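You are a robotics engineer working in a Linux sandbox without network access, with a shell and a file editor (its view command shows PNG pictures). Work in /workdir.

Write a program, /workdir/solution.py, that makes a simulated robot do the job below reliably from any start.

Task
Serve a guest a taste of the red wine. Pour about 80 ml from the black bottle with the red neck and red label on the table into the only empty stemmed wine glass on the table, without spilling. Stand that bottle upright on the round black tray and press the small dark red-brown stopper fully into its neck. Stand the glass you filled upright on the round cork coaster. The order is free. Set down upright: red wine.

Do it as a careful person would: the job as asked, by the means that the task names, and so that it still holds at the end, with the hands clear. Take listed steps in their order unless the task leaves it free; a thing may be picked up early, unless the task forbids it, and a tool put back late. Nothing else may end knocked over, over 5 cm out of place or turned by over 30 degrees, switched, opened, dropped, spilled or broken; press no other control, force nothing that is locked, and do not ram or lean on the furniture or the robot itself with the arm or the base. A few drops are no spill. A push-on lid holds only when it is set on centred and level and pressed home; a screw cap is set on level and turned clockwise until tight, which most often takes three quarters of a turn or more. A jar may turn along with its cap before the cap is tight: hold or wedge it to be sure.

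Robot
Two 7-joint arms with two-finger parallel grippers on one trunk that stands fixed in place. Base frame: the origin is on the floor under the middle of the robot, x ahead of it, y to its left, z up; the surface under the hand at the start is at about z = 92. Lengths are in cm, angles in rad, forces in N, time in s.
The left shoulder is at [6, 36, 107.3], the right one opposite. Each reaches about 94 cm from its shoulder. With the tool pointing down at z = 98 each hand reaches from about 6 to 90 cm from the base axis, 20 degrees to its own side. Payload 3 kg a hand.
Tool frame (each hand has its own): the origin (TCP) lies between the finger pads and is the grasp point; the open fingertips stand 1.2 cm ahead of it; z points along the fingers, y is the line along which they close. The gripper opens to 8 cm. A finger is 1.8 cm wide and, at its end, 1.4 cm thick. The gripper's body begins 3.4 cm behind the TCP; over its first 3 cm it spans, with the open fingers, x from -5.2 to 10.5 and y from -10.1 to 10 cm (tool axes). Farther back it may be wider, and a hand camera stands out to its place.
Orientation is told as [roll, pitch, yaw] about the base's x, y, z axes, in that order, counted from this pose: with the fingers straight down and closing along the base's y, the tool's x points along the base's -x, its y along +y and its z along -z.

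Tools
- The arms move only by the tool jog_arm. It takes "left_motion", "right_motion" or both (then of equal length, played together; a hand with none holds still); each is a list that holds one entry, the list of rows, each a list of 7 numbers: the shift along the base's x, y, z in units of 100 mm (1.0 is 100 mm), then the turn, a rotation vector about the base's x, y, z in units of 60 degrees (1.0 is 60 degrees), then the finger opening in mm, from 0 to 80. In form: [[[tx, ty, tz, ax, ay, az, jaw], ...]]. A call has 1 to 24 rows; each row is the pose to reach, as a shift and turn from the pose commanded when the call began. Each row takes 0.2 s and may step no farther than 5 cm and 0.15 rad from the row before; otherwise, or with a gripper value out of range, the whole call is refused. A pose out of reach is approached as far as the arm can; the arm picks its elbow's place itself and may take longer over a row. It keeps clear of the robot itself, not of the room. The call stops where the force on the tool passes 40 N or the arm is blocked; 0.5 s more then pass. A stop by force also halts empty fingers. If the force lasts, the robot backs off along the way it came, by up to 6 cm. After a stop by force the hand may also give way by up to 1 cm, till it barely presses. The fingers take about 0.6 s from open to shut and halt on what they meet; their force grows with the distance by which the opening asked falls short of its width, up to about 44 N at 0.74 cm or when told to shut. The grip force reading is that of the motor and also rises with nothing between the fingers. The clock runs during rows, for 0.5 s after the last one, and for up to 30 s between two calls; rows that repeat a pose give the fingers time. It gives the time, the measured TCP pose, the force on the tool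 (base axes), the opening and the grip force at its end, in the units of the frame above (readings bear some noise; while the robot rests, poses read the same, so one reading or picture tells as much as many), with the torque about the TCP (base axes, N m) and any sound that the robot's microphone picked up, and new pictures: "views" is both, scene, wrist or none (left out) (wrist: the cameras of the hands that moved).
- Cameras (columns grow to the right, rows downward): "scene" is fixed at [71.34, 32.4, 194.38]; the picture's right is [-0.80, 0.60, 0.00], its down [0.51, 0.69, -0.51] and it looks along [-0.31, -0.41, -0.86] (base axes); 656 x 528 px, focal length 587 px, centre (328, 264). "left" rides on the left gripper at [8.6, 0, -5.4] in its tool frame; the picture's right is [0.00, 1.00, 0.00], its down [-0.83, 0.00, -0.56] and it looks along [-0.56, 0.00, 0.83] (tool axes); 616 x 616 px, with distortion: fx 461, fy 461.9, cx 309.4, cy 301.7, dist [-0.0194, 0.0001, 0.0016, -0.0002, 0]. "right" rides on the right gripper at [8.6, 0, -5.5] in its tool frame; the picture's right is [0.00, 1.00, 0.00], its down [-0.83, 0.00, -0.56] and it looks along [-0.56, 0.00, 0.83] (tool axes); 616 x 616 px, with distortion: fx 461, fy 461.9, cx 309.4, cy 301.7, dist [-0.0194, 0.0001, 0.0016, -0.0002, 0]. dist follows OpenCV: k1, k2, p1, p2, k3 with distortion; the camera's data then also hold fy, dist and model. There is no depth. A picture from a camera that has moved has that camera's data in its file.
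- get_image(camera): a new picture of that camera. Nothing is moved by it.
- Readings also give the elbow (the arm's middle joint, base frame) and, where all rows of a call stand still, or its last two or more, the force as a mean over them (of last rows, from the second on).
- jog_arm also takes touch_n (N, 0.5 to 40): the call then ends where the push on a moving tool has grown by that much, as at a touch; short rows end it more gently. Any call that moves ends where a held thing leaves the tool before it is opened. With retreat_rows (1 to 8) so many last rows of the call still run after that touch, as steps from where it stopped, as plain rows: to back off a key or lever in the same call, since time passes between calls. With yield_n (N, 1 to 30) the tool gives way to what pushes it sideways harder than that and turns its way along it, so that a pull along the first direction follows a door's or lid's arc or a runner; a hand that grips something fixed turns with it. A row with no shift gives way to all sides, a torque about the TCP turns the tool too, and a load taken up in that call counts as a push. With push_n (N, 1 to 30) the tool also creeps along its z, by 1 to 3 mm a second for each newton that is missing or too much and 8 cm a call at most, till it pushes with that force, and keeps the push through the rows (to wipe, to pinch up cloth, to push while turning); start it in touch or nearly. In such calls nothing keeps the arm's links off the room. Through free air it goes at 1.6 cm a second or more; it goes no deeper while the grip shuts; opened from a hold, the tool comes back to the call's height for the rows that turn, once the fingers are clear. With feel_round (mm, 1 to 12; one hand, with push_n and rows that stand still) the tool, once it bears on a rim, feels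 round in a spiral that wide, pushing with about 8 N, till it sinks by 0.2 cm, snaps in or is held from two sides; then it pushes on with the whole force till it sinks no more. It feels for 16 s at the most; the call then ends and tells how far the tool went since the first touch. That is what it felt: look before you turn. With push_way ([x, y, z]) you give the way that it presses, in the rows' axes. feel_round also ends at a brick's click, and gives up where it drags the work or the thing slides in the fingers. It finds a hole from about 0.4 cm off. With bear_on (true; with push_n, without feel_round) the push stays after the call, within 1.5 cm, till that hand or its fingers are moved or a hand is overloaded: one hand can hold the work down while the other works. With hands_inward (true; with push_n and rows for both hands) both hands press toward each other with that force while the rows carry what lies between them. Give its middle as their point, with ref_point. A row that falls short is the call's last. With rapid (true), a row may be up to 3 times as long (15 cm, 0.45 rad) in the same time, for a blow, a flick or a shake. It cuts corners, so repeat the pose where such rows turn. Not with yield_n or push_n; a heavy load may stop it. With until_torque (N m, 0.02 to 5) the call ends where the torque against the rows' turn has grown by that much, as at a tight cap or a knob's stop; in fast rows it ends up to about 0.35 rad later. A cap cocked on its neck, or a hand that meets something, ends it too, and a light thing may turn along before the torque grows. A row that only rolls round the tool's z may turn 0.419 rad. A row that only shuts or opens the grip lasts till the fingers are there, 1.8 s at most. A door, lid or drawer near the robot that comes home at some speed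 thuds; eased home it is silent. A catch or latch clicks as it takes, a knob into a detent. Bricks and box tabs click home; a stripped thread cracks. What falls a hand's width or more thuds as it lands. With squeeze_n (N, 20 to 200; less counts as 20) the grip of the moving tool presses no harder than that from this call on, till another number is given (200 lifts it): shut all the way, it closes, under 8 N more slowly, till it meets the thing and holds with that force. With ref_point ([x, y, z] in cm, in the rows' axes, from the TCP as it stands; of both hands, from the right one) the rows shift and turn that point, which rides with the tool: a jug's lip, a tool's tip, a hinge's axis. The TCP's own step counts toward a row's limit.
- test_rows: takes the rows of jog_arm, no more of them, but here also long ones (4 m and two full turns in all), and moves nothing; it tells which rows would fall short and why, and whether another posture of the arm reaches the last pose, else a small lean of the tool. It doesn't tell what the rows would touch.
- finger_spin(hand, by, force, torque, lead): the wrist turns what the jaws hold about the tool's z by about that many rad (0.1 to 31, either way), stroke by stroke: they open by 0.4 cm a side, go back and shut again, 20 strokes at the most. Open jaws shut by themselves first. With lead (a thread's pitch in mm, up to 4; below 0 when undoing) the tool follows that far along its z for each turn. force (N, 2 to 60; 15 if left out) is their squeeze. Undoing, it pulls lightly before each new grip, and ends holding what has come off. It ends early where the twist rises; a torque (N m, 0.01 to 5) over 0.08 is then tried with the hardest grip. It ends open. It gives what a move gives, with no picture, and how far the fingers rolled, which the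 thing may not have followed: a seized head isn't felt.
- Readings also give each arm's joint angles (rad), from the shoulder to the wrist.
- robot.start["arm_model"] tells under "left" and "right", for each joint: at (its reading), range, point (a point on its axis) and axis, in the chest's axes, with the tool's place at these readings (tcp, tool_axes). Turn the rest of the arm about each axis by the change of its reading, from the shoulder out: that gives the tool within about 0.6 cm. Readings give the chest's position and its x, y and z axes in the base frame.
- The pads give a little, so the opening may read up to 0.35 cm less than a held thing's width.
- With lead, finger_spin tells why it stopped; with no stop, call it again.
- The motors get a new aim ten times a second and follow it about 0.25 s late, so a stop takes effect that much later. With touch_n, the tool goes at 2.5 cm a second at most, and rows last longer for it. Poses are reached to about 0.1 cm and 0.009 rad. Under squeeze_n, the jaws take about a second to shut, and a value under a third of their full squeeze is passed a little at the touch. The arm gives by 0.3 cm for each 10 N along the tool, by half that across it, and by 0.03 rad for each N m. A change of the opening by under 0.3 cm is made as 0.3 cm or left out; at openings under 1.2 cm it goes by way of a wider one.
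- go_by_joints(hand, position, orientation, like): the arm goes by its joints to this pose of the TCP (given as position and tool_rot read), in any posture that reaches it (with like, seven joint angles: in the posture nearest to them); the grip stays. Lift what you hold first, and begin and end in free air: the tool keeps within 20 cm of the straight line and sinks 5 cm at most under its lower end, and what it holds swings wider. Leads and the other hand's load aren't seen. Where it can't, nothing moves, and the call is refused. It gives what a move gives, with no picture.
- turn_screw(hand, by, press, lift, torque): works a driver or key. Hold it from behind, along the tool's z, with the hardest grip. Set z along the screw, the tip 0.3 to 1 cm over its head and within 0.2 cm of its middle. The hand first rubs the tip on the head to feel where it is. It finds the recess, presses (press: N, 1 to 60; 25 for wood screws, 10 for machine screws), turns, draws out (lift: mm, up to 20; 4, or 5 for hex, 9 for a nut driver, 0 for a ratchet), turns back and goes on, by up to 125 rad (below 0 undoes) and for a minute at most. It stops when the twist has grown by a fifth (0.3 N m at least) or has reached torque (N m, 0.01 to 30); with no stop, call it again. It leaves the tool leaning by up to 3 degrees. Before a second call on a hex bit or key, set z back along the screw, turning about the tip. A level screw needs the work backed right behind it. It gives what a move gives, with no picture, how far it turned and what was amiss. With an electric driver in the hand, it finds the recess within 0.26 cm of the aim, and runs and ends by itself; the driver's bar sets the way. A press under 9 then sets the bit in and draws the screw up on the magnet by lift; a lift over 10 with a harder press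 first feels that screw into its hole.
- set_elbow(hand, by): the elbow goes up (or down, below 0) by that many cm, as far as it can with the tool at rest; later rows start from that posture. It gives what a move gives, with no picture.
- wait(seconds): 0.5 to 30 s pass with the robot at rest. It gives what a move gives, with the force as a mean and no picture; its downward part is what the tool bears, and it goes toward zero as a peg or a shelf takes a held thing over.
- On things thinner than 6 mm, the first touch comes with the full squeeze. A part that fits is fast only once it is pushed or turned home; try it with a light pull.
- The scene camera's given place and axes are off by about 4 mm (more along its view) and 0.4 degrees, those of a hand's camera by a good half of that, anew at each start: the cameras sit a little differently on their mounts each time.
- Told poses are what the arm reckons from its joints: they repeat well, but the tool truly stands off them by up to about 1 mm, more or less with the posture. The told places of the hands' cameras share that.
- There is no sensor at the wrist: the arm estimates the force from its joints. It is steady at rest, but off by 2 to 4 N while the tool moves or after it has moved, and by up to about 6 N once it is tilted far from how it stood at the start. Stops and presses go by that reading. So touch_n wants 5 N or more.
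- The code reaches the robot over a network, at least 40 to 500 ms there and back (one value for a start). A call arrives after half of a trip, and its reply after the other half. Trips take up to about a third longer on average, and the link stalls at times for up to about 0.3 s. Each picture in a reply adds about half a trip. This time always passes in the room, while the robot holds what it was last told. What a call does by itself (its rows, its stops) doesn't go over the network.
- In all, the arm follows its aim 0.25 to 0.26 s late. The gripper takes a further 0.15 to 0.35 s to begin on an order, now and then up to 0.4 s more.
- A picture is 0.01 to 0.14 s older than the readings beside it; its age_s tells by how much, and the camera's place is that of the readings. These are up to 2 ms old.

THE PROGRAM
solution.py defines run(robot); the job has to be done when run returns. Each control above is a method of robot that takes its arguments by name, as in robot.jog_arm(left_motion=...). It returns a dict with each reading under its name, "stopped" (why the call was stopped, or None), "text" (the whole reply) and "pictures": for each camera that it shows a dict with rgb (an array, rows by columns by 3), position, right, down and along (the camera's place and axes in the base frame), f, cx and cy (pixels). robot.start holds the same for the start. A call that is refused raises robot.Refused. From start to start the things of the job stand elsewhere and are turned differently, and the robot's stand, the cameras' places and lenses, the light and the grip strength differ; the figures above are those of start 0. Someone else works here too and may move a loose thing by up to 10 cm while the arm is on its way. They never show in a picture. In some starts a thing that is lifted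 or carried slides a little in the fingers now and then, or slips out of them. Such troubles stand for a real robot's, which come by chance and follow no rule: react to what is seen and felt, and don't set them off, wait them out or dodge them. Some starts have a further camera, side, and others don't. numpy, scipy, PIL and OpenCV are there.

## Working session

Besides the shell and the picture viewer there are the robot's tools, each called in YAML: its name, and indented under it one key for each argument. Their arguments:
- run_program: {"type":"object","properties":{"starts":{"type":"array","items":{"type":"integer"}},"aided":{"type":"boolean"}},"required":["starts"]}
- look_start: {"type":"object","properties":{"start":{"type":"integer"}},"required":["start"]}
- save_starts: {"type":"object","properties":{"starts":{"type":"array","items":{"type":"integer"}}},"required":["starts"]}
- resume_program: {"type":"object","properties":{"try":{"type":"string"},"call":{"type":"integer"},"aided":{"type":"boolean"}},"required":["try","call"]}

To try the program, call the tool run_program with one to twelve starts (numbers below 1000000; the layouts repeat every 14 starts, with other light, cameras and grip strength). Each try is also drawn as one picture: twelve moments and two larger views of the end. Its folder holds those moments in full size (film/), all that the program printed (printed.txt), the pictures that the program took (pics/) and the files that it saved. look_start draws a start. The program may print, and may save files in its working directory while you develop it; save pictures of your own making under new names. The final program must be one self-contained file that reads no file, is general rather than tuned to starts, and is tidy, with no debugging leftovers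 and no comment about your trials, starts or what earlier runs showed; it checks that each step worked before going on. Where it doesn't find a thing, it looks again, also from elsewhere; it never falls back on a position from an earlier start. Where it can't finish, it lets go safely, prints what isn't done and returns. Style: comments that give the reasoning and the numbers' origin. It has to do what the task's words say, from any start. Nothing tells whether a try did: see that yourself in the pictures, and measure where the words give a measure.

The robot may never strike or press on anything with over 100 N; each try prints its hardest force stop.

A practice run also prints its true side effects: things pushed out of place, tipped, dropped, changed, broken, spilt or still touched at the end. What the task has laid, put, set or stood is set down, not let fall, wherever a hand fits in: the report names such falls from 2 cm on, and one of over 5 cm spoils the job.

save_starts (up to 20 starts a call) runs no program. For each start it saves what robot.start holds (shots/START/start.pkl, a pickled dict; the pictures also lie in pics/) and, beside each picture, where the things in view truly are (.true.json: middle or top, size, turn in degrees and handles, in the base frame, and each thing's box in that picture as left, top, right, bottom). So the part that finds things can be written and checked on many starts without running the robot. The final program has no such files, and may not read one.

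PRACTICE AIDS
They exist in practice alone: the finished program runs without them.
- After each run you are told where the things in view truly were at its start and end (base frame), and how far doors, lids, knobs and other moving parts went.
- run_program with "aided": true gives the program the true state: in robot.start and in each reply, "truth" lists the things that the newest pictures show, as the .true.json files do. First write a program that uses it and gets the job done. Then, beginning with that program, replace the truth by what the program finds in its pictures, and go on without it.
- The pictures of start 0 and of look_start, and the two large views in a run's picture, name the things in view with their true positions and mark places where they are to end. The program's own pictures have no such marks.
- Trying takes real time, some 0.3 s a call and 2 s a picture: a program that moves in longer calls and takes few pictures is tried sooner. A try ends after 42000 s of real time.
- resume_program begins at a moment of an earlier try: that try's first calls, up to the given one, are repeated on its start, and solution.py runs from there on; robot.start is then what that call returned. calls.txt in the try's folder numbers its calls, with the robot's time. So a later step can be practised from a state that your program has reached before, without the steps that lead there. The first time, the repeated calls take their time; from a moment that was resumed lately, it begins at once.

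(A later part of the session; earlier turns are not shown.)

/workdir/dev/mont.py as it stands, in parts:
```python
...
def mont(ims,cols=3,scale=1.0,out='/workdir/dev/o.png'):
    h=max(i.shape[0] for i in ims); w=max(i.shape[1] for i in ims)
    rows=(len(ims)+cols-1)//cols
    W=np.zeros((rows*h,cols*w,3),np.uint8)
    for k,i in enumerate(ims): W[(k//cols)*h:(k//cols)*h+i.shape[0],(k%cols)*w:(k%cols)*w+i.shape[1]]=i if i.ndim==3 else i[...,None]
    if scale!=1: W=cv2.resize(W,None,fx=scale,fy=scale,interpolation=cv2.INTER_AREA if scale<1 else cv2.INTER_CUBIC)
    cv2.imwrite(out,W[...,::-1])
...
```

run_program:
  starts: [18,19,20,21,22,23,24,25,26,27]

```text
start 18: the program ran to its end; ended at 16 s after 6 calls; force stops 0; side effects: none; picture: runs/007_start18/film.png
truly, at the start (base frame, cm): red wine bottle middle [75.7, -30.0, 108.6], turned 93.0 degrees; white wine glass middle [66.1, -11.9, 102.6], turned -97.0 degrees; round tray middle [52.1, 13.6, 93.2], turned -7.0 degrees; coaster middle [32.8, -25.3, 92.3], turned 139.0 degrees; red wine stopper middle [32.0, 12.0, 93.7], turned -90.0 degrees
truly, at the end (base frame, cm): red wine bottle middle [75.7, -30.0, 108.6], turned 93.0 degrees; white wine glass middle [66.1, -11.9, 102.6], turned -97.0 degrees; round tray middle [52.1, 13.6, 93.2], turned -7.0 degrees; coaster middle [32.8, -25.3, 92.3], turned 139.0 degrees; red wine glass middle [86.0, -9.2, 102.8], turned -90.0 degrees
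left 2.1 [ 32.  22. 141.   0.  90.   0.] [ 0.1 -0.1 -0. ] [ 0.46 -0.58  0.02  1.73  0.01  2.    0.48] None
right 2.1 [ 32. -22. 141.   0.  90.   0.] [ 0. -0. -0.] [ 0.04 -0.62  0.23  1.72  0.15  2.02  0.29] None
left 6.0 [ 38.  24. 141.   0.  90.  90.] [-0.1  0.1 -0. ] [ 0.85 -0.51 -0.29  1.64 -0.15  1.98 -1.03] None
right 6.0 [ 38. -24. 141.   0.  90. -90.] [-0.  0. -0.] [ 0.43 -0.47 -0.04  1.64 -0.02  1.96 -1.18] None
left 9.6 [ 46.  24. 141.   0.  60. 180.] [-0. -0.  0.] [ 1.2  -0.72 -0.43  1.91 -0.66  1.5  -2.43] None
right 9.6 [  46.  -22.  141.    0.   60. -180.] [-0.1  0.  -0. ] [ 0.75 -0.6  -0.19  1.92 -0.39  1.36 -2.58] None
left 12.3 [ 70.  24. 138.   0.  56. 180.] [-0.  0.  0.] [ 1.41  0.06 -1.24  1.46 -0.05  1.08 -2.94] None
right 12.3 [  70.  -26.  138.    0.   56. -180.] [-0.   0.1  0.1] [ 0.71  0.01 -0.53  1.47 -0.11  1.08 -2.94] None
left 15.6 [ 66.  -2. 138. -25.  56. 180.] [ 0.1  0.2 -0. ] [ 1.32  0.38 -1.    1.16  0.34  1.17 -3.18] None
right 15.6 [  36.  -40.  140.  -15.   70. -180.] [0.1 0.  0. ] [ 0.55 -0.88 -0.25  2.   -0.4   1.7  -2.64] None
{'stopped': None, 'text': 'left hand would fall short: row 2 (row 2: the arm is stretched; short by 26.4 cm and 0.0 rad; no clear posture reaches the last pose from here)', 'left hand would fall short': 'row 2 (row 2: the arm is stretched; short by 26.4 cm and 0.0 rad; no clear posture reaches the last pose from here)', 'pictures': {}}
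real 22.681641578674316

start 19: the program ran to its end; ended at 18 s after 6 calls; force stops 0; side effects: none; picture: runs/007_start19/film.png
truly, at the start (base frame, cm): red wine bottle middle [86.4, -24.0, 108.6], turned 18.0 degrees; white wine glass middle [76.3, 19.1, 102.6], turned -9.0 degrees; round tray middle [53.3, 13.0, 93.2], turned -90.0 degrees; coaster middle [29.8, 5.0, 92.3], turned -130.0 degrees
truly, at the end (base frame, cm): red wine bottle middle [86.4, -24.0, 108.6], turned 18.0 degrees; white wine glass middle [76.3, 19.1, 102.6], turned -9.0 degrees; round tray middle [53.3, 13.0, 93.2], turned -90.0 degrees; coaster middle [29.8, 5.0, 92.3], turned -130.0 degrees; red wine glass middle [86.0, -4.2, 102.8], turned -90.0 degrees
left 1.6 [ 32.  22. 141.   0.  90.   0.] [-0.1  0.  -0. ] [ 0.21 -0.61  0.14  1.73  0.09  2.    0.37] None
right 1.6 [ 32. -22. 141.   0.  90.   0.] [ 0.   0.  -0.1] [ 0.13 -0.61  0.18  1.73  0.12  2.01  0.34] None
left 5.3 [ 38.  24. 141.   0.  90.  90.] [0.  0.  0.1] [ 0.58 -0.47 -0.14  1.63 -0.07  1.98 -1.14] None
right 5.3 [ 38. -24. 141.   0.  90. -90.] [0.  0.  0.2] [ 0.52 -0.47 -0.09  1.64 -0.04  1.97 -1.16] None
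left 9.3 [ 46.  24. 141.   0.  60. 180.] [-0.  0. -0.] [ 0.92 -0.66 -0.31  1.93 -0.49  1.4  -2.54] None
right 9.3 [  46.  -22.  141.    0.   60. -180.] [-0.  0. -0.] [ 0.83 -0.61 -0.24  1.92 -0.43  1.38 -2.55] None
left 12.6 [ 70.  24. 138.   0.  56. 180.] [-0.1  0.   0.1] [ 0.91  0.03 -0.71  1.46 -0.11  1.09 -2.91] None
right 12.6 [  70.  -26.  138.    0.   56. -180.] [-0.1  0.1  0. ] [ 0.79  0.01 -0.61  1.48 -0.11  1.08 -2.94] None
left 16.5 [ 66.  -2. 138. -25.  56. 180.] [-0.  -0.1 -0. ] [ 1.03  0.28 -0.58  1.16  0.11  1.14 -3.07] None
right 16.5 [  36.  -40.  140.  -15.   70. -180.] [ 0.1 -0.  -0.1] [ 0.62 -0.9  -0.28  2.   -0.44  1.72 -2.6 ] None
{'stopped': None, 'text': 'left hand would fall short: row 2 (row 2: the arm is stretched; short by 26.4 cm and 0.0 rad; no clear posture reaches the last pose from here)', 'left hand would fall short': 'row 2 (row 2: the arm is stretched; short by 26.4 cm and 0.0 rad; no clear posture reaches the last pose from here)', 'pictures': {}}
real 21.98176074028015

start 20: the program ran to its end; ended at 16 s after 6 calls; force stops 0; side effects: none; picture: runs/007_start20/film.png
truly, at the start (base frame, cm): red wine bottle middle [66.5, -16.3, 108.6], turned -115.0 degrees; white wine glass middle [74.1, 15.4, 102.6], turned 90.0 degrees; round tray middle [53.3, 8.0, 93.2], turned -90.0 degrees; coaster middle [25.7, -5.0, 92.3], turned -57.0 degrees
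truly, at the end (base frame, cm): red wine bottle middle [66.5, -16.3, 108.6], turned -115.0 degrees; white wine glass middle [74.1, 15.4, 102.6], turned 90.0 degrees; round tray middle [53.3, 8.0, 93.2], turned -90.0 degrees; coaster middle [25.7, -5.0, 92.3], turned -57.0 degrees; red wine glass middle [86.0, -9.2, 102.8], turned -90.0 degrees
left 2.1 [ 32.  22. 141.   0.  90.   0.] [0. 0. 0.] [ 0.27 -0.6   0.12  1.73  0.07  2.01  0.39] None
right 2.1 [ 32. -22. 141.   0.  90.   0.] [ 0.1  0.  -0. ] [ 0.17 -0.6   0.17  1.73  0.1   2.01  0.35] None
left 6.0 [ 38.  24. 141.   0.  90.  90.] [-0.   0.1 -0. ] [ 0.64 -0.48 -0.17  1.64 -0.08  1.97 -1.11] None
right 6.0 [ 38. -24. 141.   0.  90. -90.] [-0.1 -0.   0. ] [ 0.55 -0.47 -0.11  1.64 -0.05  1.98 -1.14] None
left 9.6 [ 46.  24. 141.   0.  60. 180.] [-0.  -0.1  0. ] [ 0.97 -0.66 -0.34  1.92 -0.52  1.42 -2.52] None
right 9.6 [  46.  -22.  141.    0.   60. -180.] [ 0.  -0.   0.1] [ 0.88 -0.62 -0.27  1.91 -0.45  1.4  -2.54] None
left 12.3 [ 70.  24. 138.   0.  56. 180.] [-0.1 -0.1  0. ] [ 1.03  0.03 -0.83  1.46 -0.11  1.08 -2.91] None
right 12.3 [  70.  -26.  138.    0.   56. -180.] [-0.   0.1 -0. ] [ 0.86  0.   -0.69  1.48 -0.11  1.07 -2.94] None
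left 15.5 [ 66.  -2. 138. -25.  56. 180.] [0.2 0.1 0. ] [ 1.09  0.3  -0.67  1.15  0.16  1.16 -3.09] None
right 15.5 [  36.  -40.  140.  -15.   70. -180.] [ 0. -0. -0.] [ 0.65 -0.91 -0.29  2.   -0.45  1.73 -2.58] None
{'stopped': None, 'text': 'left hand would fall short: row 2 (row 2: the arm is stretched; short by 26.4 cm and 0.0 rad; no clear posture reaches the last pose from here)', 'left hand would fall short': 'row 2 (row 2: the arm is stretched; short by 26.4 cm and 0.0 rad; no clear posture reaches the last pose from here)', 'pictures': {}}
real 19.332290172576904

start 21: the program ran to its end; ended at 14 s after 6 calls; force stops 0; side effects: none; picture: runs/007_start21/film.png
truly, at the start (base frame, cm): red wine bottle middle [86.1, -34.3, 108.6], turned -3.0 degrees; white wine glass middle [63.9, -18.6, 102.6], turned -98.0 degrees; round tray middle [61.6, 7.7, 93.2], turned -92.0 degrees; coaster middle [37.1, -27.6, 92.3], turned -89.0 degrees; red wine stopper middle [32.0, 7.0, 93.7], turned -90.0 degrees; spittoon middle [57.0, -51.0, 100.3], turned -100.0 degrees
truly, at the end (base frame, cm): red wine bottle middle [86.1, -34.3, 108.6], turned -3.0 degrees; white wine glass middle [63.9, -18.6, 102.6], turned -98.0 degrees; round tray middle [61.6, 7.7, 93.2], turned -92.0 degrees; coaster middle [37.1, -27.6, 92.3], turned -89.0 degrees; red wine glass middle [86.0, -14.2, 102.8], turned -90.0 degrees
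left 1.6 [ 32.  22. 141.   0.  90.   0.] [ 0.   0.1 -0. ] [ 0.52 -0.59 -0.02  1.74 -0.01  2.    0.51] None
right 1.6 [ 32. -22. 141.   0.  90.   0.] [ 0.  -0.1 -0. ] [ 0.08 -0.62  0.21  1.73  0.13  2.01  0.31] None
left 4.7 [ 38.  24. 141.   0.  90.  90.] [-0.  -0.   0.1] [ 0.95 -0.52 -0.35  1.63 -0.18  1.99 -1.  ] None
right 4.7 [ 38. -24. 141.   0.  90. -90.] [0. 0. 0.] [ 0.46 -0.46 -0.06  1.64 -0.03  1.97 -1.18] None
left 8.3 [ 46.  24. 141.   0.  60. 180.] [-0.  -0.1  0. ] [ 1.29 -0.75 -0.47  1.91 -0.71  1.53 -2.38] None
right 8.3 [  46.  -22.  141.    0.   60. -180.] [ 0.  -0.   0.1] [ 0.78 -0.61 -0.21  1.92 -0.4   1.37 -2.58] None
left 10.4 [ 70.  24. 138.   0.  56. 180.] [ 0.   0.3 -0.1] [ 1.5   0.1  -1.36  1.46  0.01  1.08 -2.98] None
right 10.4 [  70.  -26.  138.    0.   56. -180.] [-0.   0.1 -0. ] [ 0.75  0.01 -0.57  1.48 -0.12  1.07 -2.93] None
left 13.6 [ 66.  -2. 138. -25.  56. 180.] [-0.  -0.1  0.1] [ 1.32  0.38 -1.01  1.16  0.34  1.17 -3.16] None
right 13.6 [  36.  -40.  140.  -15.   70. -180.] [0.2 0.  0. ] [ 0.58 -0.89 -0.26  2.   -0.42  1.7  -2.62] None
{'stopped': None, 'text': 'left hand would fall short: row 2 (row 2: the arm is stretched; short by 26.3 cm and 0.0 rad; no clear posture reaches the last pose from here)', 'left hand would fall short': 'row 2 (row 2: the arm is stretched; short by 26.3 cm and 0.0 rad; no clear posture reaches the last pose from here)', 'pictures': {}}
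real 17.954200744628906

start 22: the program ran to its end; ended at 16 s after 6 calls; force stops 0; side effects: none; picture: runs/007_start22/film.png
truly, at the start (base frame, cm): red wine bottle middle [72.4, -19.7, 108.6], turned 147.0 degrees; white wine glass middle [74.0, 0.4, 102.6], turned -90.0 degrees; round tray middle [52.7, 1.9, 93.2], turned -177.0 degrees; coaster middle [26.9, -30.2, 92.3], turned 35.0 degrees; red wine stopper middle [32.0, 12.0, 93.7], turned -90.0 degrees
truly, at the end (base frame, cm): red wine bottle middle [72.4, -19.7, 108.6], turned 147.0 degrees; white wine glass middle [74.0, 0.4, 102.6], turned -90.0 degrees; round tray middle [52.7, 1.9, 93.2], turned -177.0 degrees; coaster middle [26.9, -30.2, 92.3], turned 35.0 degrees; red wine glass middle [86.0, -9.2, 102.8], turned -90.0 degrees
left 1.7 [ 32.  22. 141.   0.  90.   0.] [0.  0.1 0. ] [ 0.37 -0.59  0.06  1.73  0.04  2.    0.44] None
right 1.7 [ 32. -22. 141.   0.  90.   0.] [ 0. -0.  0.] [ 0.57 -0.59 -0.04  1.73 -0.02  2.    0.53] None
left 5.3 [ 38.  24. 141.   0.  90.  90.] [ 0.  -0.1  0. ] [ 0.77 -0.49 -0.24  1.64 -0.12  1.98 -1.07] None
right 5.3 [ 38. -24. 141.   0.  90. -90.] [-0.  0.  0.] [ 1.   -0.52 -0.36  1.63 -0.2   1.99 -0.98] None
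left 9.0 [ 46.  24. 141.   0.  60. 180.] [-0. -0.  0.] [ 1.1  -0.7  -0.39  1.91 -0.59  1.47 -2.47] None
right 9.0 [  46.  -22.  141.    0.   60. -180.] [ 0.  -0.1 -0.1] [ 1.34 -0.72 -0.48  1.88 -0.71  1.55 -2.36] None
left 11.6 [ 70.  24. 138.   0.  56. 180.] [ 0.   0.1 -0. ] [ 1.22  0.03 -1.02  1.47 -0.1   1.07 -2.92] None
right 11.6 [  70.  -26.  138.    0.   56. -180.] [0.  0.  0.1] [ 1.9  -0.27 -1.5   1.46 -0.49  1.15 -2.74] None
left 15.2 [ 66.  -2. 138. -25.  56. 180.] [-0.  -0.1 -0. ] [ 1.22  0.32 -0.84  1.17  0.23  1.15 -3.12] None
right 15.2 [  36.  -40.  140.  -15.   70. -180.] [0.  0.1 0.1] [ 1.02 -1.01 -0.37  1.97 -0.65  1.88 -2.37] None
{'stopped': None, 'text': 'left hand would fall short: row 2 (row 2: the arm is stretched; short by 26.4 cm and 0.0 rad; no clear posture reaches the last pose from here)', 'left hand would fall short': 'row 2 (row 2: the arm is stretched; short by 26.4 cm and 0.0 rad; no clear posture reaches the last pose from here)', 'pictures': {}}
real 20.667268991470337

start 23: the program ran to its end; ended at 14 s after 6 calls; force stops 0; side effects: none; picture: runs/007_start23/film.png
truly, at the start (base frame, cm): red wine bottle middle [85.0, -11.7, 108.6], turned 113.0 degrees; white wine glass middle [77.7, 14.5, 102.6], turned -5.0 degrees; round tray middle [55.3, 20.0, 93.2], turned 94.0 degrees; coaster middle [30.2, 4.6, 92.3], turned -132.0 degrees; dark chocolate middle [52.1, -14.9, 93.3], turned 109.0 degrees; dark chocolate middle [50.9, -17.9, 93.3], turned -157.0 degrees; dark chocolate middle [55.1, -16.1, 93.3], turned 23.0 degrees; spittoon middle [57.0, -36.0, 100.3], turned -100.0 degrees; dark chocolate middle [53.9, -19.1, 93.3], turned -66.0 degrees; small dish middle [53.0, -17.0, 93.0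], turned -90.0 degrees
truly, at the end (base frame, cm): red wine bottle middle [85.0, -11.7, 108.6], turned 113.0 degrees; white wine glass middle [77.7, 14.5, 102.6], turned -5.0 degrees; round tray middle [55.3, 20.0, 93.2], turned 94.0 degrees; coaster middle [30.2, 4.6, 92.3], turned -132.0 degrees; red wine glass middle [86.0, 0.8, 102.8], turned -90.0 degrees
left 1.6 [ 32.  22. 141.   0.  90.   0.] [-0.   0.1 -0. ] [ 0.21 -0.61  0.14  1.73  0.09  2.    0.37] None
right 1.6 [ 32. -22. 141.   0.  90.   0.] [ 0.  -0.  -0.1] [ 0.34 -0.6   0.08  1.74  0.05  2.    0.42] None
left 4.9 [ 38.  24. 141.   0.  90.  90.] [ 0.1 -0.  -0. ] [ 0.58 -0.47 -0.13  1.64 -0.07  1.97 -1.14] None
right 4.9 [ 38. -24. 141.   0.  90. -90.] [0.  0.  0.1] [ 0.73 -0.48 -0.22  1.63 -0.12  1.98 -1.08] None
left 8.5 [ 46.  24. 141.   0.  60. 180.] [-0.  -0.   0.1] [ 0.92 -0.65 -0.31  1.92 -0.49  1.42 -2.54] None
right 8.5 [  46.  -22.  141.    0.   60. -180.] [ 0. -0.  0.] [ 1.06 -0.65 -0.36  1.9  -0.55  1.44 -2.47] None
left 11.2 [ 70.  24. 138.   0.  56. 180.] [-0.  0. -0.] [ 0.93  0.02 -0.72  1.47 -0.11  1.07 -2.91] None
right 11.2 [  70.  -26.  138.    0.   56. -180.] [-0. -0.  0.] [ 1.09  0.01 -0.91  1.47 -0.1   1.08 -2.94] None
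left 13.7 [ 66.  -2. 138. -25.  56. 180.] [-0.  0. -0.] [ 1.03  0.28 -0.58  1.15  0.11  1.16 -3.07] None
right 13.7 [  36.  -40.  140.  -15.   70. -180.] [-0.  0. -0.] [ 0.81 -0.96 -0.33  2.   -0.54  1.78 -2.49] None
{'stopped': None, 'text': 'left hand would fall short: row 2 (row 2: the arm is stretched; short by 26.4 cm and 0.0 rad; no clear posture reaches the last pose from here)', 'left hand would fall short': 'row 2 (row 2: the arm is stretched; short by 26.4 cm and 0.0 rad; no clear posture reaches the last pose from here)', 'pictures': {}}
real 18.755794048309326

start 24: the program ran to its end; ended at 15 s after 6 calls; force stops 0; side effects: none; picture: runs/007_start24/film.png
truly, at the start (base frame, cm): red wine bottle middle [75.0, -1.8, 108.6], turned -163.0 degrees; white wine glass middle [74.5, 10.6, 102.6], turned 169.0 degrees; round tray middle [53.3, 8.0, 93.2], turned -90.0 degrees; coaster middle [25.9, -10.0, 92.3], turned 151.0 degrees
truly, at the end (base frame, cm): red wine bottle middle [75.0, -1.8, 108.6], turned -163.0 degrees; white wine glass middle [74.5, 10.6, 102.6], turned 169.0 degrees; round tray middle [53.3, 8.0, 93.2], turned -90.0 degrees; coaster middle [25.9, -10.0, 92.3], turned 151.0 degrees; red wine glass middle [86.0, -9.2, 102.8], turned -90.0 degrees
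left 1.4 [ 32.  22. 141.   0.  90.   0.] [ 0.   0.  -0.1] [ 0.23 -0.6   0.13  1.73  0.09  2.    0.37] None
right 1.4 [ 32. -22. 141.   0.  90.   0.] [ 0.1  0.  -0.1] [ 0.21 -0.6   0.15  1.73  0.09  2.    0.37] None
left 4.7 [ 38.  24. 141.   0.  90.  90.] [-0.1 -0.   0.1] [ 0.6  -0.48 -0.14  1.64 -0.07  1.97 -1.13] None
right 4.7 [ 38. -24. 141.   0.  90. -90.] [-0.  -0.   0.1] [ 0.58 -0.47 -0.13  1.64 -0.06  1.98 -1.14] None
left 8.4 [ 46.  24. 141.   0.  60. 180.] [0.1 0.  0. ] [ 0.93 -0.66 -0.32  1.92 -0.5   1.41 -2.53] None
right 8.4 [  46.  -22.  141.    0.   60. -180.] [-0.1  0.1 -0. ] [ 0.92 -0.63 -0.28  1.92 -0.48  1.4  -2.51] None
left 11.1 [ 70.  24. 138.   0.  56. 180.] [ 0.  -0.  -0.1] [ 0.94  0.03 -0.74  1.46 -0.1   1.09 -2.92] None
right 11.1 [  70.  -26.  138.    0.   56. -180.] [-0.   0.1  0. ] [ 0.9   0.01 -0.72  1.48 -0.1   1.07 -2.94] None
left 14.5 [ 66.  -2. 138. -25.  56. 180.] [0.  0.1 0. ] [ 1.04  0.28 -0.59  1.17  0.12  1.15 -3.08] None
right 14.5 [  36.  -40.  140.  -15.   70. -180.] [0.2 0.  0. ] [ 0.69 -0.91 -0.3   1.99 -0.47  1.74 -2.56] None
{'stopped': None, 'text': 'left hand would fall short: row 2 (row 2: the arm is stretched; short by 26.2 cm and 0.0 rad; no clear posture reaches the last pose from here)', 'left hand would fall short': 'row 2 (row 2: the arm is stretched; short by 26.2 cm and 0.0 rad; no clear posture reaches the last pose from here)', 'pictures': {}}
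real 21.65276026725769

start 25: the program ran to its end; ended at 17 s after 6 calls; force stops 0; side effects: none; picture: runs/007_start25/film.png
truly, at the start (base frame, cm): red wine bottle middle [74.7, -23.2, 108.6], turned 151.0 degrees; white wine glass middle [81.2, 1.8, 102.6], turned -96.0 degrees; round tray middle [57.8, 10.2, 93.2], turned -104.0 degrees; coaster middle [32.0, -33.2, 92.3], turned 31.0 degrees; red wine stopper middle [37.0, 12.0, 93.7], turned -90.0 degrees
truly, at the end (base frame, cm): red wine bottle middle [74.7, -23.2, 108.6], turned 151.0 degrees; white wine glass middle [81.2, 1.8, 102.6], turned -96.0 degrees; round tray middle [57.8, 10.2, 93.2], turned -104.0 degrees; coaster middle [32.0, -33.2, 92.3], turned 31.0 degrees; red wine glass middle [91.0, -9.2, 102.8], turned -90.0 degrees
left 2.5 [ 32.  22. 141.   0.  90.   0.] [ 0.1 -0.1 -0. ] [ 0.46 -0.59  0.02  1.73  0.01  2.    0.48] None
right 2.5 [ 32. -22. 141.   0.  90.   0.] [-0.  0. -0.] [ 0.3  -0.6   0.1   1.73  0.06  2.    0.41] None
left 6.7 [ 38.  24. 141.   0.  90.  90.] [ 0.   0.1 -0. ] [ 0.86 -0.5  -0.3   1.64 -0.15  1.99 -1.03] None
right 6.7 [ 38. -24. 141.   0.  90. -90.] [0. 0. 0.] [ 0.67 -0.48 -0.19  1.63 -0.09  1.98 -1.11] None
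left 10.7 [ 46.  24. 141.   0.  60. 180.] [-0.1 -0.  -0. ] [ 1.2  -0.72 -0.44  1.91 -0.66  1.51 -2.42] None
right 10.7 [  46.  -22.  141.    0.   60. -180.] [-0.  0.  0.] [ 1.   -0.64 -0.33  1.9  -0.52  1.43 -2.48] None
left 13.2 [ 70.  24. 138.   0.  56. 180.] [ 0. -0.  0.] [ 1.45  0.07 -1.29  1.46 -0.03  1.08 -2.95] None
right 13.2 [  70.  -26.  138.    0.   56. -180.] [0.  0.1 0. ] [ 1.06  0.01 -0.89  1.48 -0.11  1.07 -2.94] None
left 16.1 [ 66.  -2. 138. -25.  56. 180.] [0.1 0.1 0. ] [ 1.31  0.37 -0.98  1.16  0.31  1.17 -3.16] None
right 16.1 [  36.  -40.  140.  -15.   70. -180.] [-0.1 -0.1  0.1] [ 0.78 -0.95 -0.32  1.99 -0.53  1.77 -2.5 ] None
{'stopped': None, 'text': 'left hand would fall short: row 2 (row 2: the arm is stretched; short by 26.4 cm and 0.0 rad; no clear posture reaches the last pose from here)', 'left hand would fall short': 'row 2 (row 2: the arm is stretched; short by 26.4 cm and 0.0 rad; no clear posture reaches the last pose from here)', 'pictures': {}}
real 22.016711473464966

start 26: the program ran to its end; ended at 15 s after 6 calls; force stops 0; side effects: none; picture: runs/007_start26/film.png
truly, at the start (base frame, cm): red wine bottle middle [55.4, -7.1, 108.6], turned 81.0 degrees; white wine glass middle [74.4, 17.9, 102.6], turned 101.0 degrees; round tray middle [51.1, 14.4, 93.2], turned -87.0 degrees; coaster middle [28.1, -17.6, 92.3], turned -154.0 degrees
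truly, at the end (base frame, cm): red wine bottle middle [55.4, -7.1, 108.6], turned 81.0 degrees; white wine glass middle [74.4, 17.9, 102.6], turned 101.0 degrees; round tray middle [51.1, 14.4, 93.2], turned -87.0 degrees; coaster middle [28.1, -17.6, 92.3], turned -154.0 degrees; red wine glass middle [86.0, -4.2, 102.8], turned -90.0 degrees
left 1.4 [ 32.  22. 141.   0.  90.   0.] [ 0. -0.  0.] [ 0.3  -0.59  0.1   1.73  0.06  2.    0.4 ] None
right 1.4 [ 32. -22. 141.   0.  90.   0.] [-0.1 -0.  -0. ] [ 0.49 -0.59  0.    1.73  0.    2.    0.49] None
left 4.8 [ 38.  24. 141.   0.  90.  90.] [ 0.   0.1 -0. ] [ 0.66 -0.48 -0.18  1.64 -0.09  1.97 -1.11] None
right 4.8 [ 38. -24. 141.   0.  90. -90.] [0.1 0.  0. ] [ 0.89 -0.5  -0.31  1.63 -0.16  1.99 -1.03] None
left 8.6 [ 46.  24. 141.   0.  60. 180.] [-0. -0. -0.] [ 1.   -0.67 -0.35  1.92 -0.53  1.44 -2.5 ] None
right 8.6 [  46.  -22.  141.    0.   60. -180.] [0.  0.  0.1] [ 1.23 -0.7  -0.44  1.89 -0.66  1.5  -2.39] None
left 11.1 [ 70.  24. 138.   0.  56. 180.] [ 0. -0. -0.] [ 1.07  0.03 -0.87  1.46 -0.1   1.07 -2.92] None
right 11.1 [  70.  -26.  138.    0.   56. -180.] [-0.   0.1 -0. ] [ 1.55  0.03 -1.39  1.48 -0.08  1.07 -2.96] None
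left 14.7 [ 66.  -2. 138. -25.  56. 180.] [-0.1 -0.   0.1] [ 1.13  0.3  -0.72  1.15  0.18  1.16 -3.1 ] None
right 14.7 [  36.  -40.  140.  -15.   70. -180.] [ 0.1 -0.  -0. ] [ 0.95 -0.98 -0.36  1.97 -0.61  1.85 -2.42] None
{'stopped': None, 'text': 'left hand would fall short: row 2 (row 2: the arm is stretched; short by 26.4 cm and 0.0 rad; no clear posture reaches the last pose from here)', 'left hand would fall short': 'row 2 (row 2: the arm is stretched; short by 26.4 cm and 0.0 rad; no clear posture reaches the last pose from here)', 'pictures': {}}
real 22.32776141166687

start 27: the program ran to its end; ended at 17 s after 6 calls; force stops 0; side effects: none; picture: runs/007_start27/film.png
truly, at the start (base frame, cm): red wine bottle middle [79.5, -30.0, 108.6], turned -169.0 degrees; white wine glass middle [70.7, -13.5, 102.6], turned 153.0 degrees; round tray middle [53.2, 8.0, 93.2], turned -90.0 degrees; coaster middle [33.5, -30.2, 92.3], turned -45.0 degrees
truly, at the end (base frame, cm): red wine bottle middle [79.5, -30.0, 108.6], turned -169.0 degrees; white wine glass middle [70.7, -13.5, 102.6], turned 153.0 degrees; round tray middle [53.2, 8.0, 93.2], turned -90.0 degrees; coaster middle [33.5, -30.2, 92.3], turned -45.0 degrees; red wine glass middle [86.0, -9.2, 102.8], turned -90.0 degrees
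left 1.6 [ 32.  22. 141.   0.  90.   0.] [0.  0.1 0. ] [ 0.57 -0.59 -0.04  1.73 -0.02  2.    0.52] None
right 1.6 [ 32. -22. 141.   0.  90.   0.] [ 0. -0. -0.] [ 0.15 -0.61  0.18  1.73  0.11  2.01  0.34] None
left 5.3 [ 38.  24. 141.   0.  90.  90.] [-0. -0.  0.] [ 0.99 -0.52 -0.36  1.64 -0.2   1.99 -0.98] None
right 5.3 [ 38. -24. 141.   0.  90. -90.] [-0. -0.  0.] [ 0.53 -0.47 -0.1   1.64 -0.05  1.97 -1.16] None
left 9.3 [ 46.  24. 141.   0.  60. 180.] [-0.   0.1  0. ] [ 1.33 -0.77 -0.48  1.9  -0.73  1.55 -2.37] None
right 9.3 [  46.  -22.  141.    0.   60. -180.] [-0.   0.1  0. ] [ 0.84 -0.61 -0.24  1.91 -0.43  1.39 -2.55] None
left 11.9 [ 70.  24. 138.   0.  56. 180.] [-0.1 -0.2  0.2] [ 2.01 -0.31 -1.53  1.43 -0.57  1.18 -2.68] None
right 11.9 [  70.  -26.  138.    0.   56. -180.] [-0.1 -0.1  0.2] [ 0.84  0.   -0.66  1.48 -0.11  1.06 -2.94] None
left 15.8 [ 66.  -2. 138. -25.  56. 180.] [ 0.2  0.2 -0.1] [ 2.86 -0.53 -1.81  1.13 -0.78  1.29 -2.7 ] None
right 15.8 [  36.  -40.  140.  -15.   70. -180.] [ 0.2  0.1 -0.2] [ 0.64 -0.91 -0.28  2.   -0.44  1.72 -2.58] None
{'stopped': None, 'text': 'left hand would fall short: row 2 (row 2: joint 1 at its end (1 is at the shoulder); short by 33.0 cm and 0.0 rad; no clear posture reaches the last pose from here)', 'left hand would fall short': 'row 2 (row 2: joint 1 at its end (1 is at the shoulder); short by 33.0 cm and 0.0 rad; no clear posture reaches the last pose from here)', 'pictures': {}}
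real 21.511566638946533
```

```bash
cd /workdir/dev; cat mont.py; cat > data.py <<'E'
import pickle, glob, numpy as np, json, os
def load(n):
    d = glob.glob(f'/workdir/runs/00[67]_start{n}')[0]
    V = pickle.load(open(d + '/views.pkl', 'rb'))
    T = {}
    for v in V:
        for t in (v['truth'] or []): T.setdefault(t['name'], t)
    return V, T
E
python3 -c "
from data import *
V,T=load(23)
print(V[2]['truth'] if V[2]['truth'] else None)
print(V[2].keys())
import os; print(os.listdir('/workdir/runs/007_start23'))
"
```

```text
import sys,pickle,glob,cv2,numpy as np
def load(f):
    return pickle.load(open(f,'rb'))['rgb'] if f.endswith('.pkl') else cv2.imread(f)[...,::-1]
def mont(ims,cols=3,scale=1.0,out='/workdir/dev/o.png'):
    h=max(i.shape[0] for i in ims); w=max(i.shape[1] for i in ims)
    rows=(len(ims)+cols-1)//cols
    W=np.zeros((rows*h,cols*w,3),np.uint8)
    for k,i in enumerate(ims): W[(k//cols)*h:(k//cols)*h+i.shape[0],(k%cols)*w:(k%cols)*w+i.shape[1]]=i if i.ndim==3 else i[...,None]
    if scale!=1: W=cv2.resize(W,None,fx=scale,fy=scale,interpolation=cv2.INTER_AREA if scale<1 else cv2.INTER_CUBIC)
    cv2.imwrite(out,W[...,::-1])
if __name__=='__main__':
    cols=int(sys.argv[1]); sc=float(sys.argv[2]); rot=sys.argv[3]=='r'
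    ims=[load(f) for f in sys.argv[4:]]
    mont([np.ascontiguousarray(i[::-1,::-1]) if rot else i for i in ims],cols,sc)
None
dict_keys(['position', 'right', 'down', 'along', 'f', 'cx', 'cy', 'fy', 'dist', 'model', 'age_s', 'rgb', 'cam', 'truth', 'tool', 'width'])
['film', 'calls.txt', 'views.pkl', 'solution.py', 'printed.txt', 'pics', 'film.png']
```

```bash
cd /workdir; python3 - <<'E'
import json,glob
for s in range(14):
    T={}
    for f in glob.glob(f'shots/{s}/pics/*.true.json'):
        d=json.load(open(f))
        if s==0 and not T: print(type(d), str(d)[:600])
        L=d if isinstance(d,list) else d.get('things',d)
        for t in L: T[t['name']]=t
    print(s,{k:[round(x,1) for x in v.get('middle',v.get('top'))[:2]] for k,v in T.items() if k in('red wine bottle','white wine glass','round tray','coaster','red wine stopper','red wine glass','small dish','spittoon')})
E
```

```text
<class 'dict'> {'time_s': 0.0, 'things': [{'name': 'red wine bottle', 'centre': [71.6, -8.0, 108.6], 'size': [7.6, 7.6, 33.3], 'yaw': -160.0, 'tilt': 0, 'foot_top_z': [92.0, 125.3], 'box': [125, 317, 209, 419]}, {'name': 'white wine glass', 'centre': [73.3, 3.6, 102.6], 'size': [8.6, 8.4, 21.2], 'yaw': -91.0, 'tilt': 0, 'foot_top_z': [92.0, 113.2], 'box': [165, 408, 238, 491]}, {'name': 'round tray', 'centre': [50.3, 2.2, 93.2], 'size': [29.0, 29.0, 2.4], 'yaw': -88.0, 'tilt': 0, 'foot_top_z': [92.0, 94.4], 'box': [238, 304, 402, 461]}, {'name': 'coaster', 'centre': [27.5, -27.7, 92.3], 'size': [10.0, 10.0, Traceback (most recent call last):
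  File "<stdin>", line 9, in <module>
TypeError: 'NoneType' object is not subscriptable
```

```bash
cd /workdir; python3 - <<'E'
import json,glob,pickle
ALL={}
for s in range(14):
    T={}
    for f in glob.glob(f'shots/{s}/pics/*.true.json'):
        d=json.load(open(f))
        for t in d['things']: T[t['name']]=t
    ALL[s]=T
    print(s,{k[-7:]:[round(x,1) for x in v['centre'][:2]] for k,v in T.items() if k in('red wine bottle','white wine glass','round tray','coaster','red wine stopper','red wine glass','small dish','spittoon')})
print(sorted({k for T in ALL.values() for k in T}))
E
cd dev; python3 -c "
from data import *
from mont import mont
V,T=load(23)
mont([v['rgb'] for v in V],4,0.7)
"
```

```text
0 {' bottle': [71.6, -8.0], 'e glass': [73.3, 3.6], 'nd tray': [50.3, 2.2], 'coaster': [27.5, -27.7]}
1 {' bottle': [69.3, -14.4], 'e glass': [75.7, 21.6], 'nd tray': [53.2, 8.0], 'coaster': [32.8, -33.7], 'stopper': [32.0, 12.0]}
2 {' bottle': [72.9, -25.3], 'e glass': [75.1, 23.5], 'nd tray': [53.3, 13.0], 'coaster': [31.5, -9.4]}
3 {' bottle': [79.3, -27.3], 'e glass': [75.5, 8.1], 'nd tray': [53.3, 13.0], 'coaster': [32.0, -29.7]}
4 {' bottle': [75.7, -30.0], 'e glass': [66.1, -11.9], 'nd tray': [52.1, 13.6], 'coaster': [32.8, -25.3]}
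5 {' bottle': [86.4, -24.0], 'e glass': [76.3, 19.1], 'nd tray': [53.3, 13.0], 'coaster': [29.8, 5.0]}
6 {' bottle': [66.5, -16.3], 'e glass': [74.1, 15.4], 'nd tray': [53.2, 8.0], 'coaster': [25.7, -5.0]}
7 {' bottle': [86.1, -34.3], 'e glass': [63.9, -18.6], 'nd tray': [61.6, 7.7], 'coaster': [37.1, -27.6]}
8 {' bottle': [72.4, -19.7], 'e glass': [74.0, 0.4], 'nd tray': [52.7, 1.9], 'coaster': [26.9, -30.2]}
9 {' bottle': [85.0, -11.7], 'e glass': [77.7, 14.5], 'nd tray': [55.3, 20.0], 'coaster': [30.2, 4.6]}
10 {' bottle': [75.0, -1.8], 'e glass': [74.5, 10.6], 'nd tray': [53.2, 8.0], 'coaster': [25.9, -10.0]}
11 {' bottle': [74.7, -23.2], 'e glass': [81.2, 1.8], 'nd tray': [57.8, 10.2], 'coaster': [32.0, -33.2]}
12 {' bottle': [55.4, -7.1], 'e glass': [74.4, 17.9], 'nd tray': [51.1, 14.4], 'coaster': [28.1, -17.6], 'll dish': [53.0, -22.0]}
13 {' bottle': [79.5, -30.0], 'e glass': [70.7, -13.5], 'nd tray': [53.2, 8.0], 'coaster': [33.5, -30.2]}
['aroma jar', 'coaster', 'dark chocolate', 'jar lid', 'red wine bottle', 'red wine stopper', 'round tray', 'small dish', 'white wine glass']
```

View /workdir/dev/o.png

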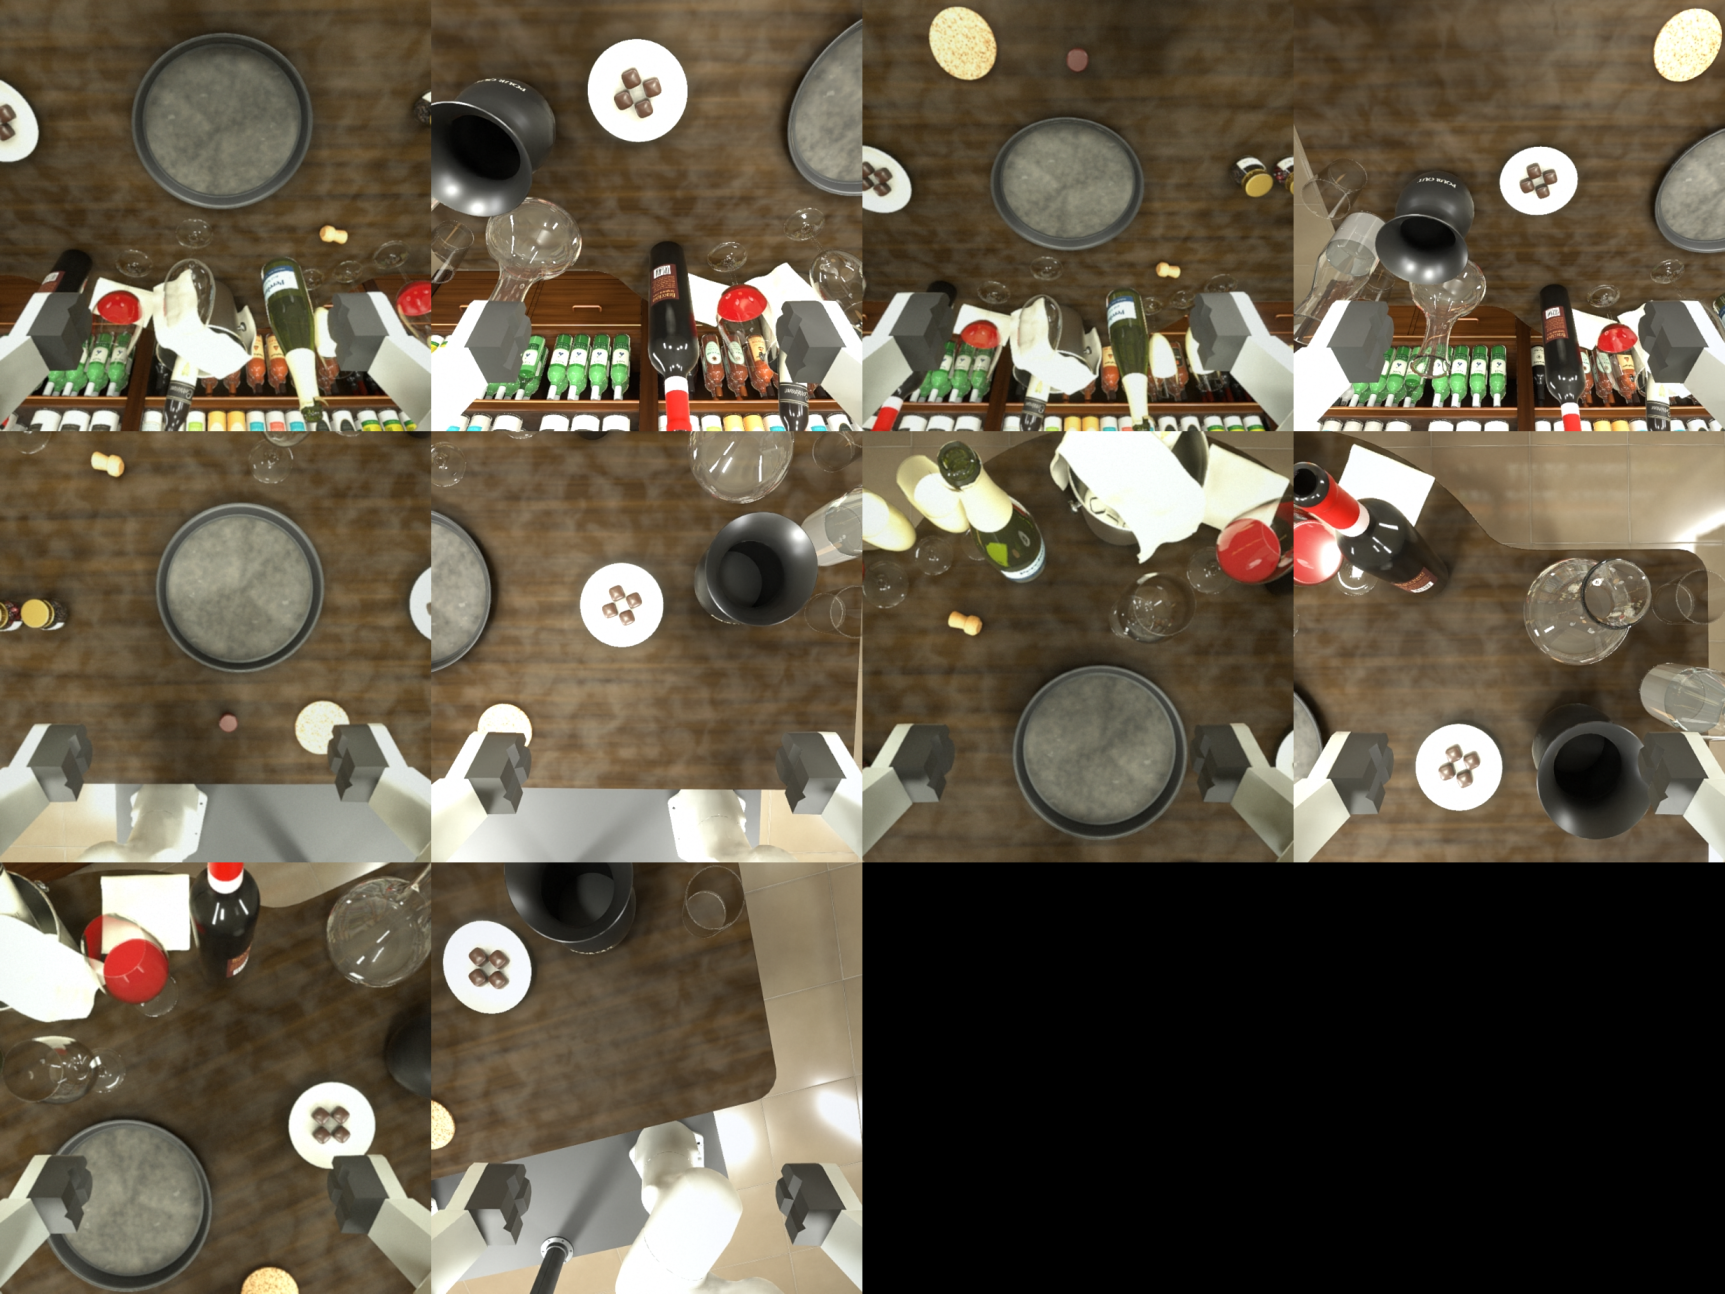

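```bash
cd /workdir/dev; cat t4.py; cat > data.py <<'E'
import pickle, glob, numpy as np, json, os
SHIFT={0:(0,0),1:(0,0),2:(0,5),3:(0,5),4:(0,0),5:(0,5),6:(0,0),7:(0,-5),8:(0,0),9:(0,10),10:(0,0),11:(5,0),12:(0,5),13:(0,0)}
def truth(n):
    T={}
    for f in glob.glob(f'/workdir/shots/{n%14}/pics/*.true.json'):
        for t in json.load(open(f))['things']: T[t['name']]=np.array(t['centre'][:2])
    return dict(bottle=T['red wine bottle'],glass=T['white wine glass'],tray=T['round tray'],coaster=T['coaster'],stopper=np.array([32,12.])+SHIFT[n%14])
def load(n):
    d = glob.glob(f'/workdir/runs/00[67]_start{n}')[0]
    return pickle.load(open(d + '/views.pkl', 'rb')), truth(n)
E
python3 -c "
from data import *
from mont import mont
mont([load(n)[0][6]['rgb'] for n in range(14,26)],4,0.7)
"
```

```text
from base import *
from scipy.optimize import least_squares
def sample(im,uv):
    uv=uv.astype(np.float32); sh=uv.shape[:-1]; uv=uv.reshape(-1,sh[-1],2)
    return cv2.remap(im,uv[...,0],uv[...,1],cv2.INTER_LINEAR,borderMode=cv2.BORDER_REPLICATE).reshape(sh)
def vertex(rgb,side):
    lum=cv2.GaussianBlur(np.log(rgb.astype(np.float32).mean(2)+10),(0,0),0.8)
    t=np.linspace(0.12,0.9,20)[:,None]
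    A=np.array([29.5,-56]); B=np.array([28.5,49])
    nA=np.array([-56,-29.5]); nA/=np.hypot(*nA); nB=np.array([-49,28.5]); nB/=np.hypot(*nB)
    m=np.array([side,1.])
    P=np.vstack([t*A,t*B])*m; N=np.vstack([np.tile(nA,(20,1)),np.tile(nB,(20,1))])*m
    c=np.array([309.4-side*275,497.])
    for span,step in ((30,1),(1.5,0.1)):
        g=np.arange(-span,span+1e-6,step); C=c+np.stack(np.meshgrid(g,g),-1).reshape(-1,2)
        d=sample(lum,C[:,None]+P+1.2*N)-sample(lum,C[:,None]+P-1.2*N)
        a,b=np.sqrt(np.maximum(d[:,:20].mean(1),0)),np.sqrt(np.maximum(d[:,20:].mean(1),0))
        k=np.argmax(a*b); c=C[k]
    return c,a[k]**2,b[k]**2
V=[]
for i in range(14):
    s=pickle.load(open(f'../shots/{i}/start.pkl','rb'))
    for h in ('left','right'):
        q=s['pictures'][h]; l,r=vertex(q['rgb'],1),vertex(q['rgb'],-1)
        V.append([*l[0],*r[0]]); print(i,h,np.round(V[-1],1),np.round([*l[1:],*r[1:]],2))
V=np.array(V); print(V.mean(0),V.std(0),'left',V[::2].mean(0),'right',V[1::2].mean(0))
print('mid u sd',((V[:,0]+V[:,2])/2).std(),'sep',(V[:,2]-V[:,0]).mean(),(V[:,2]-V[:,0]).std(),'roll deg',np.degrees((V[:,3]-V[:,1])/550).std())
```

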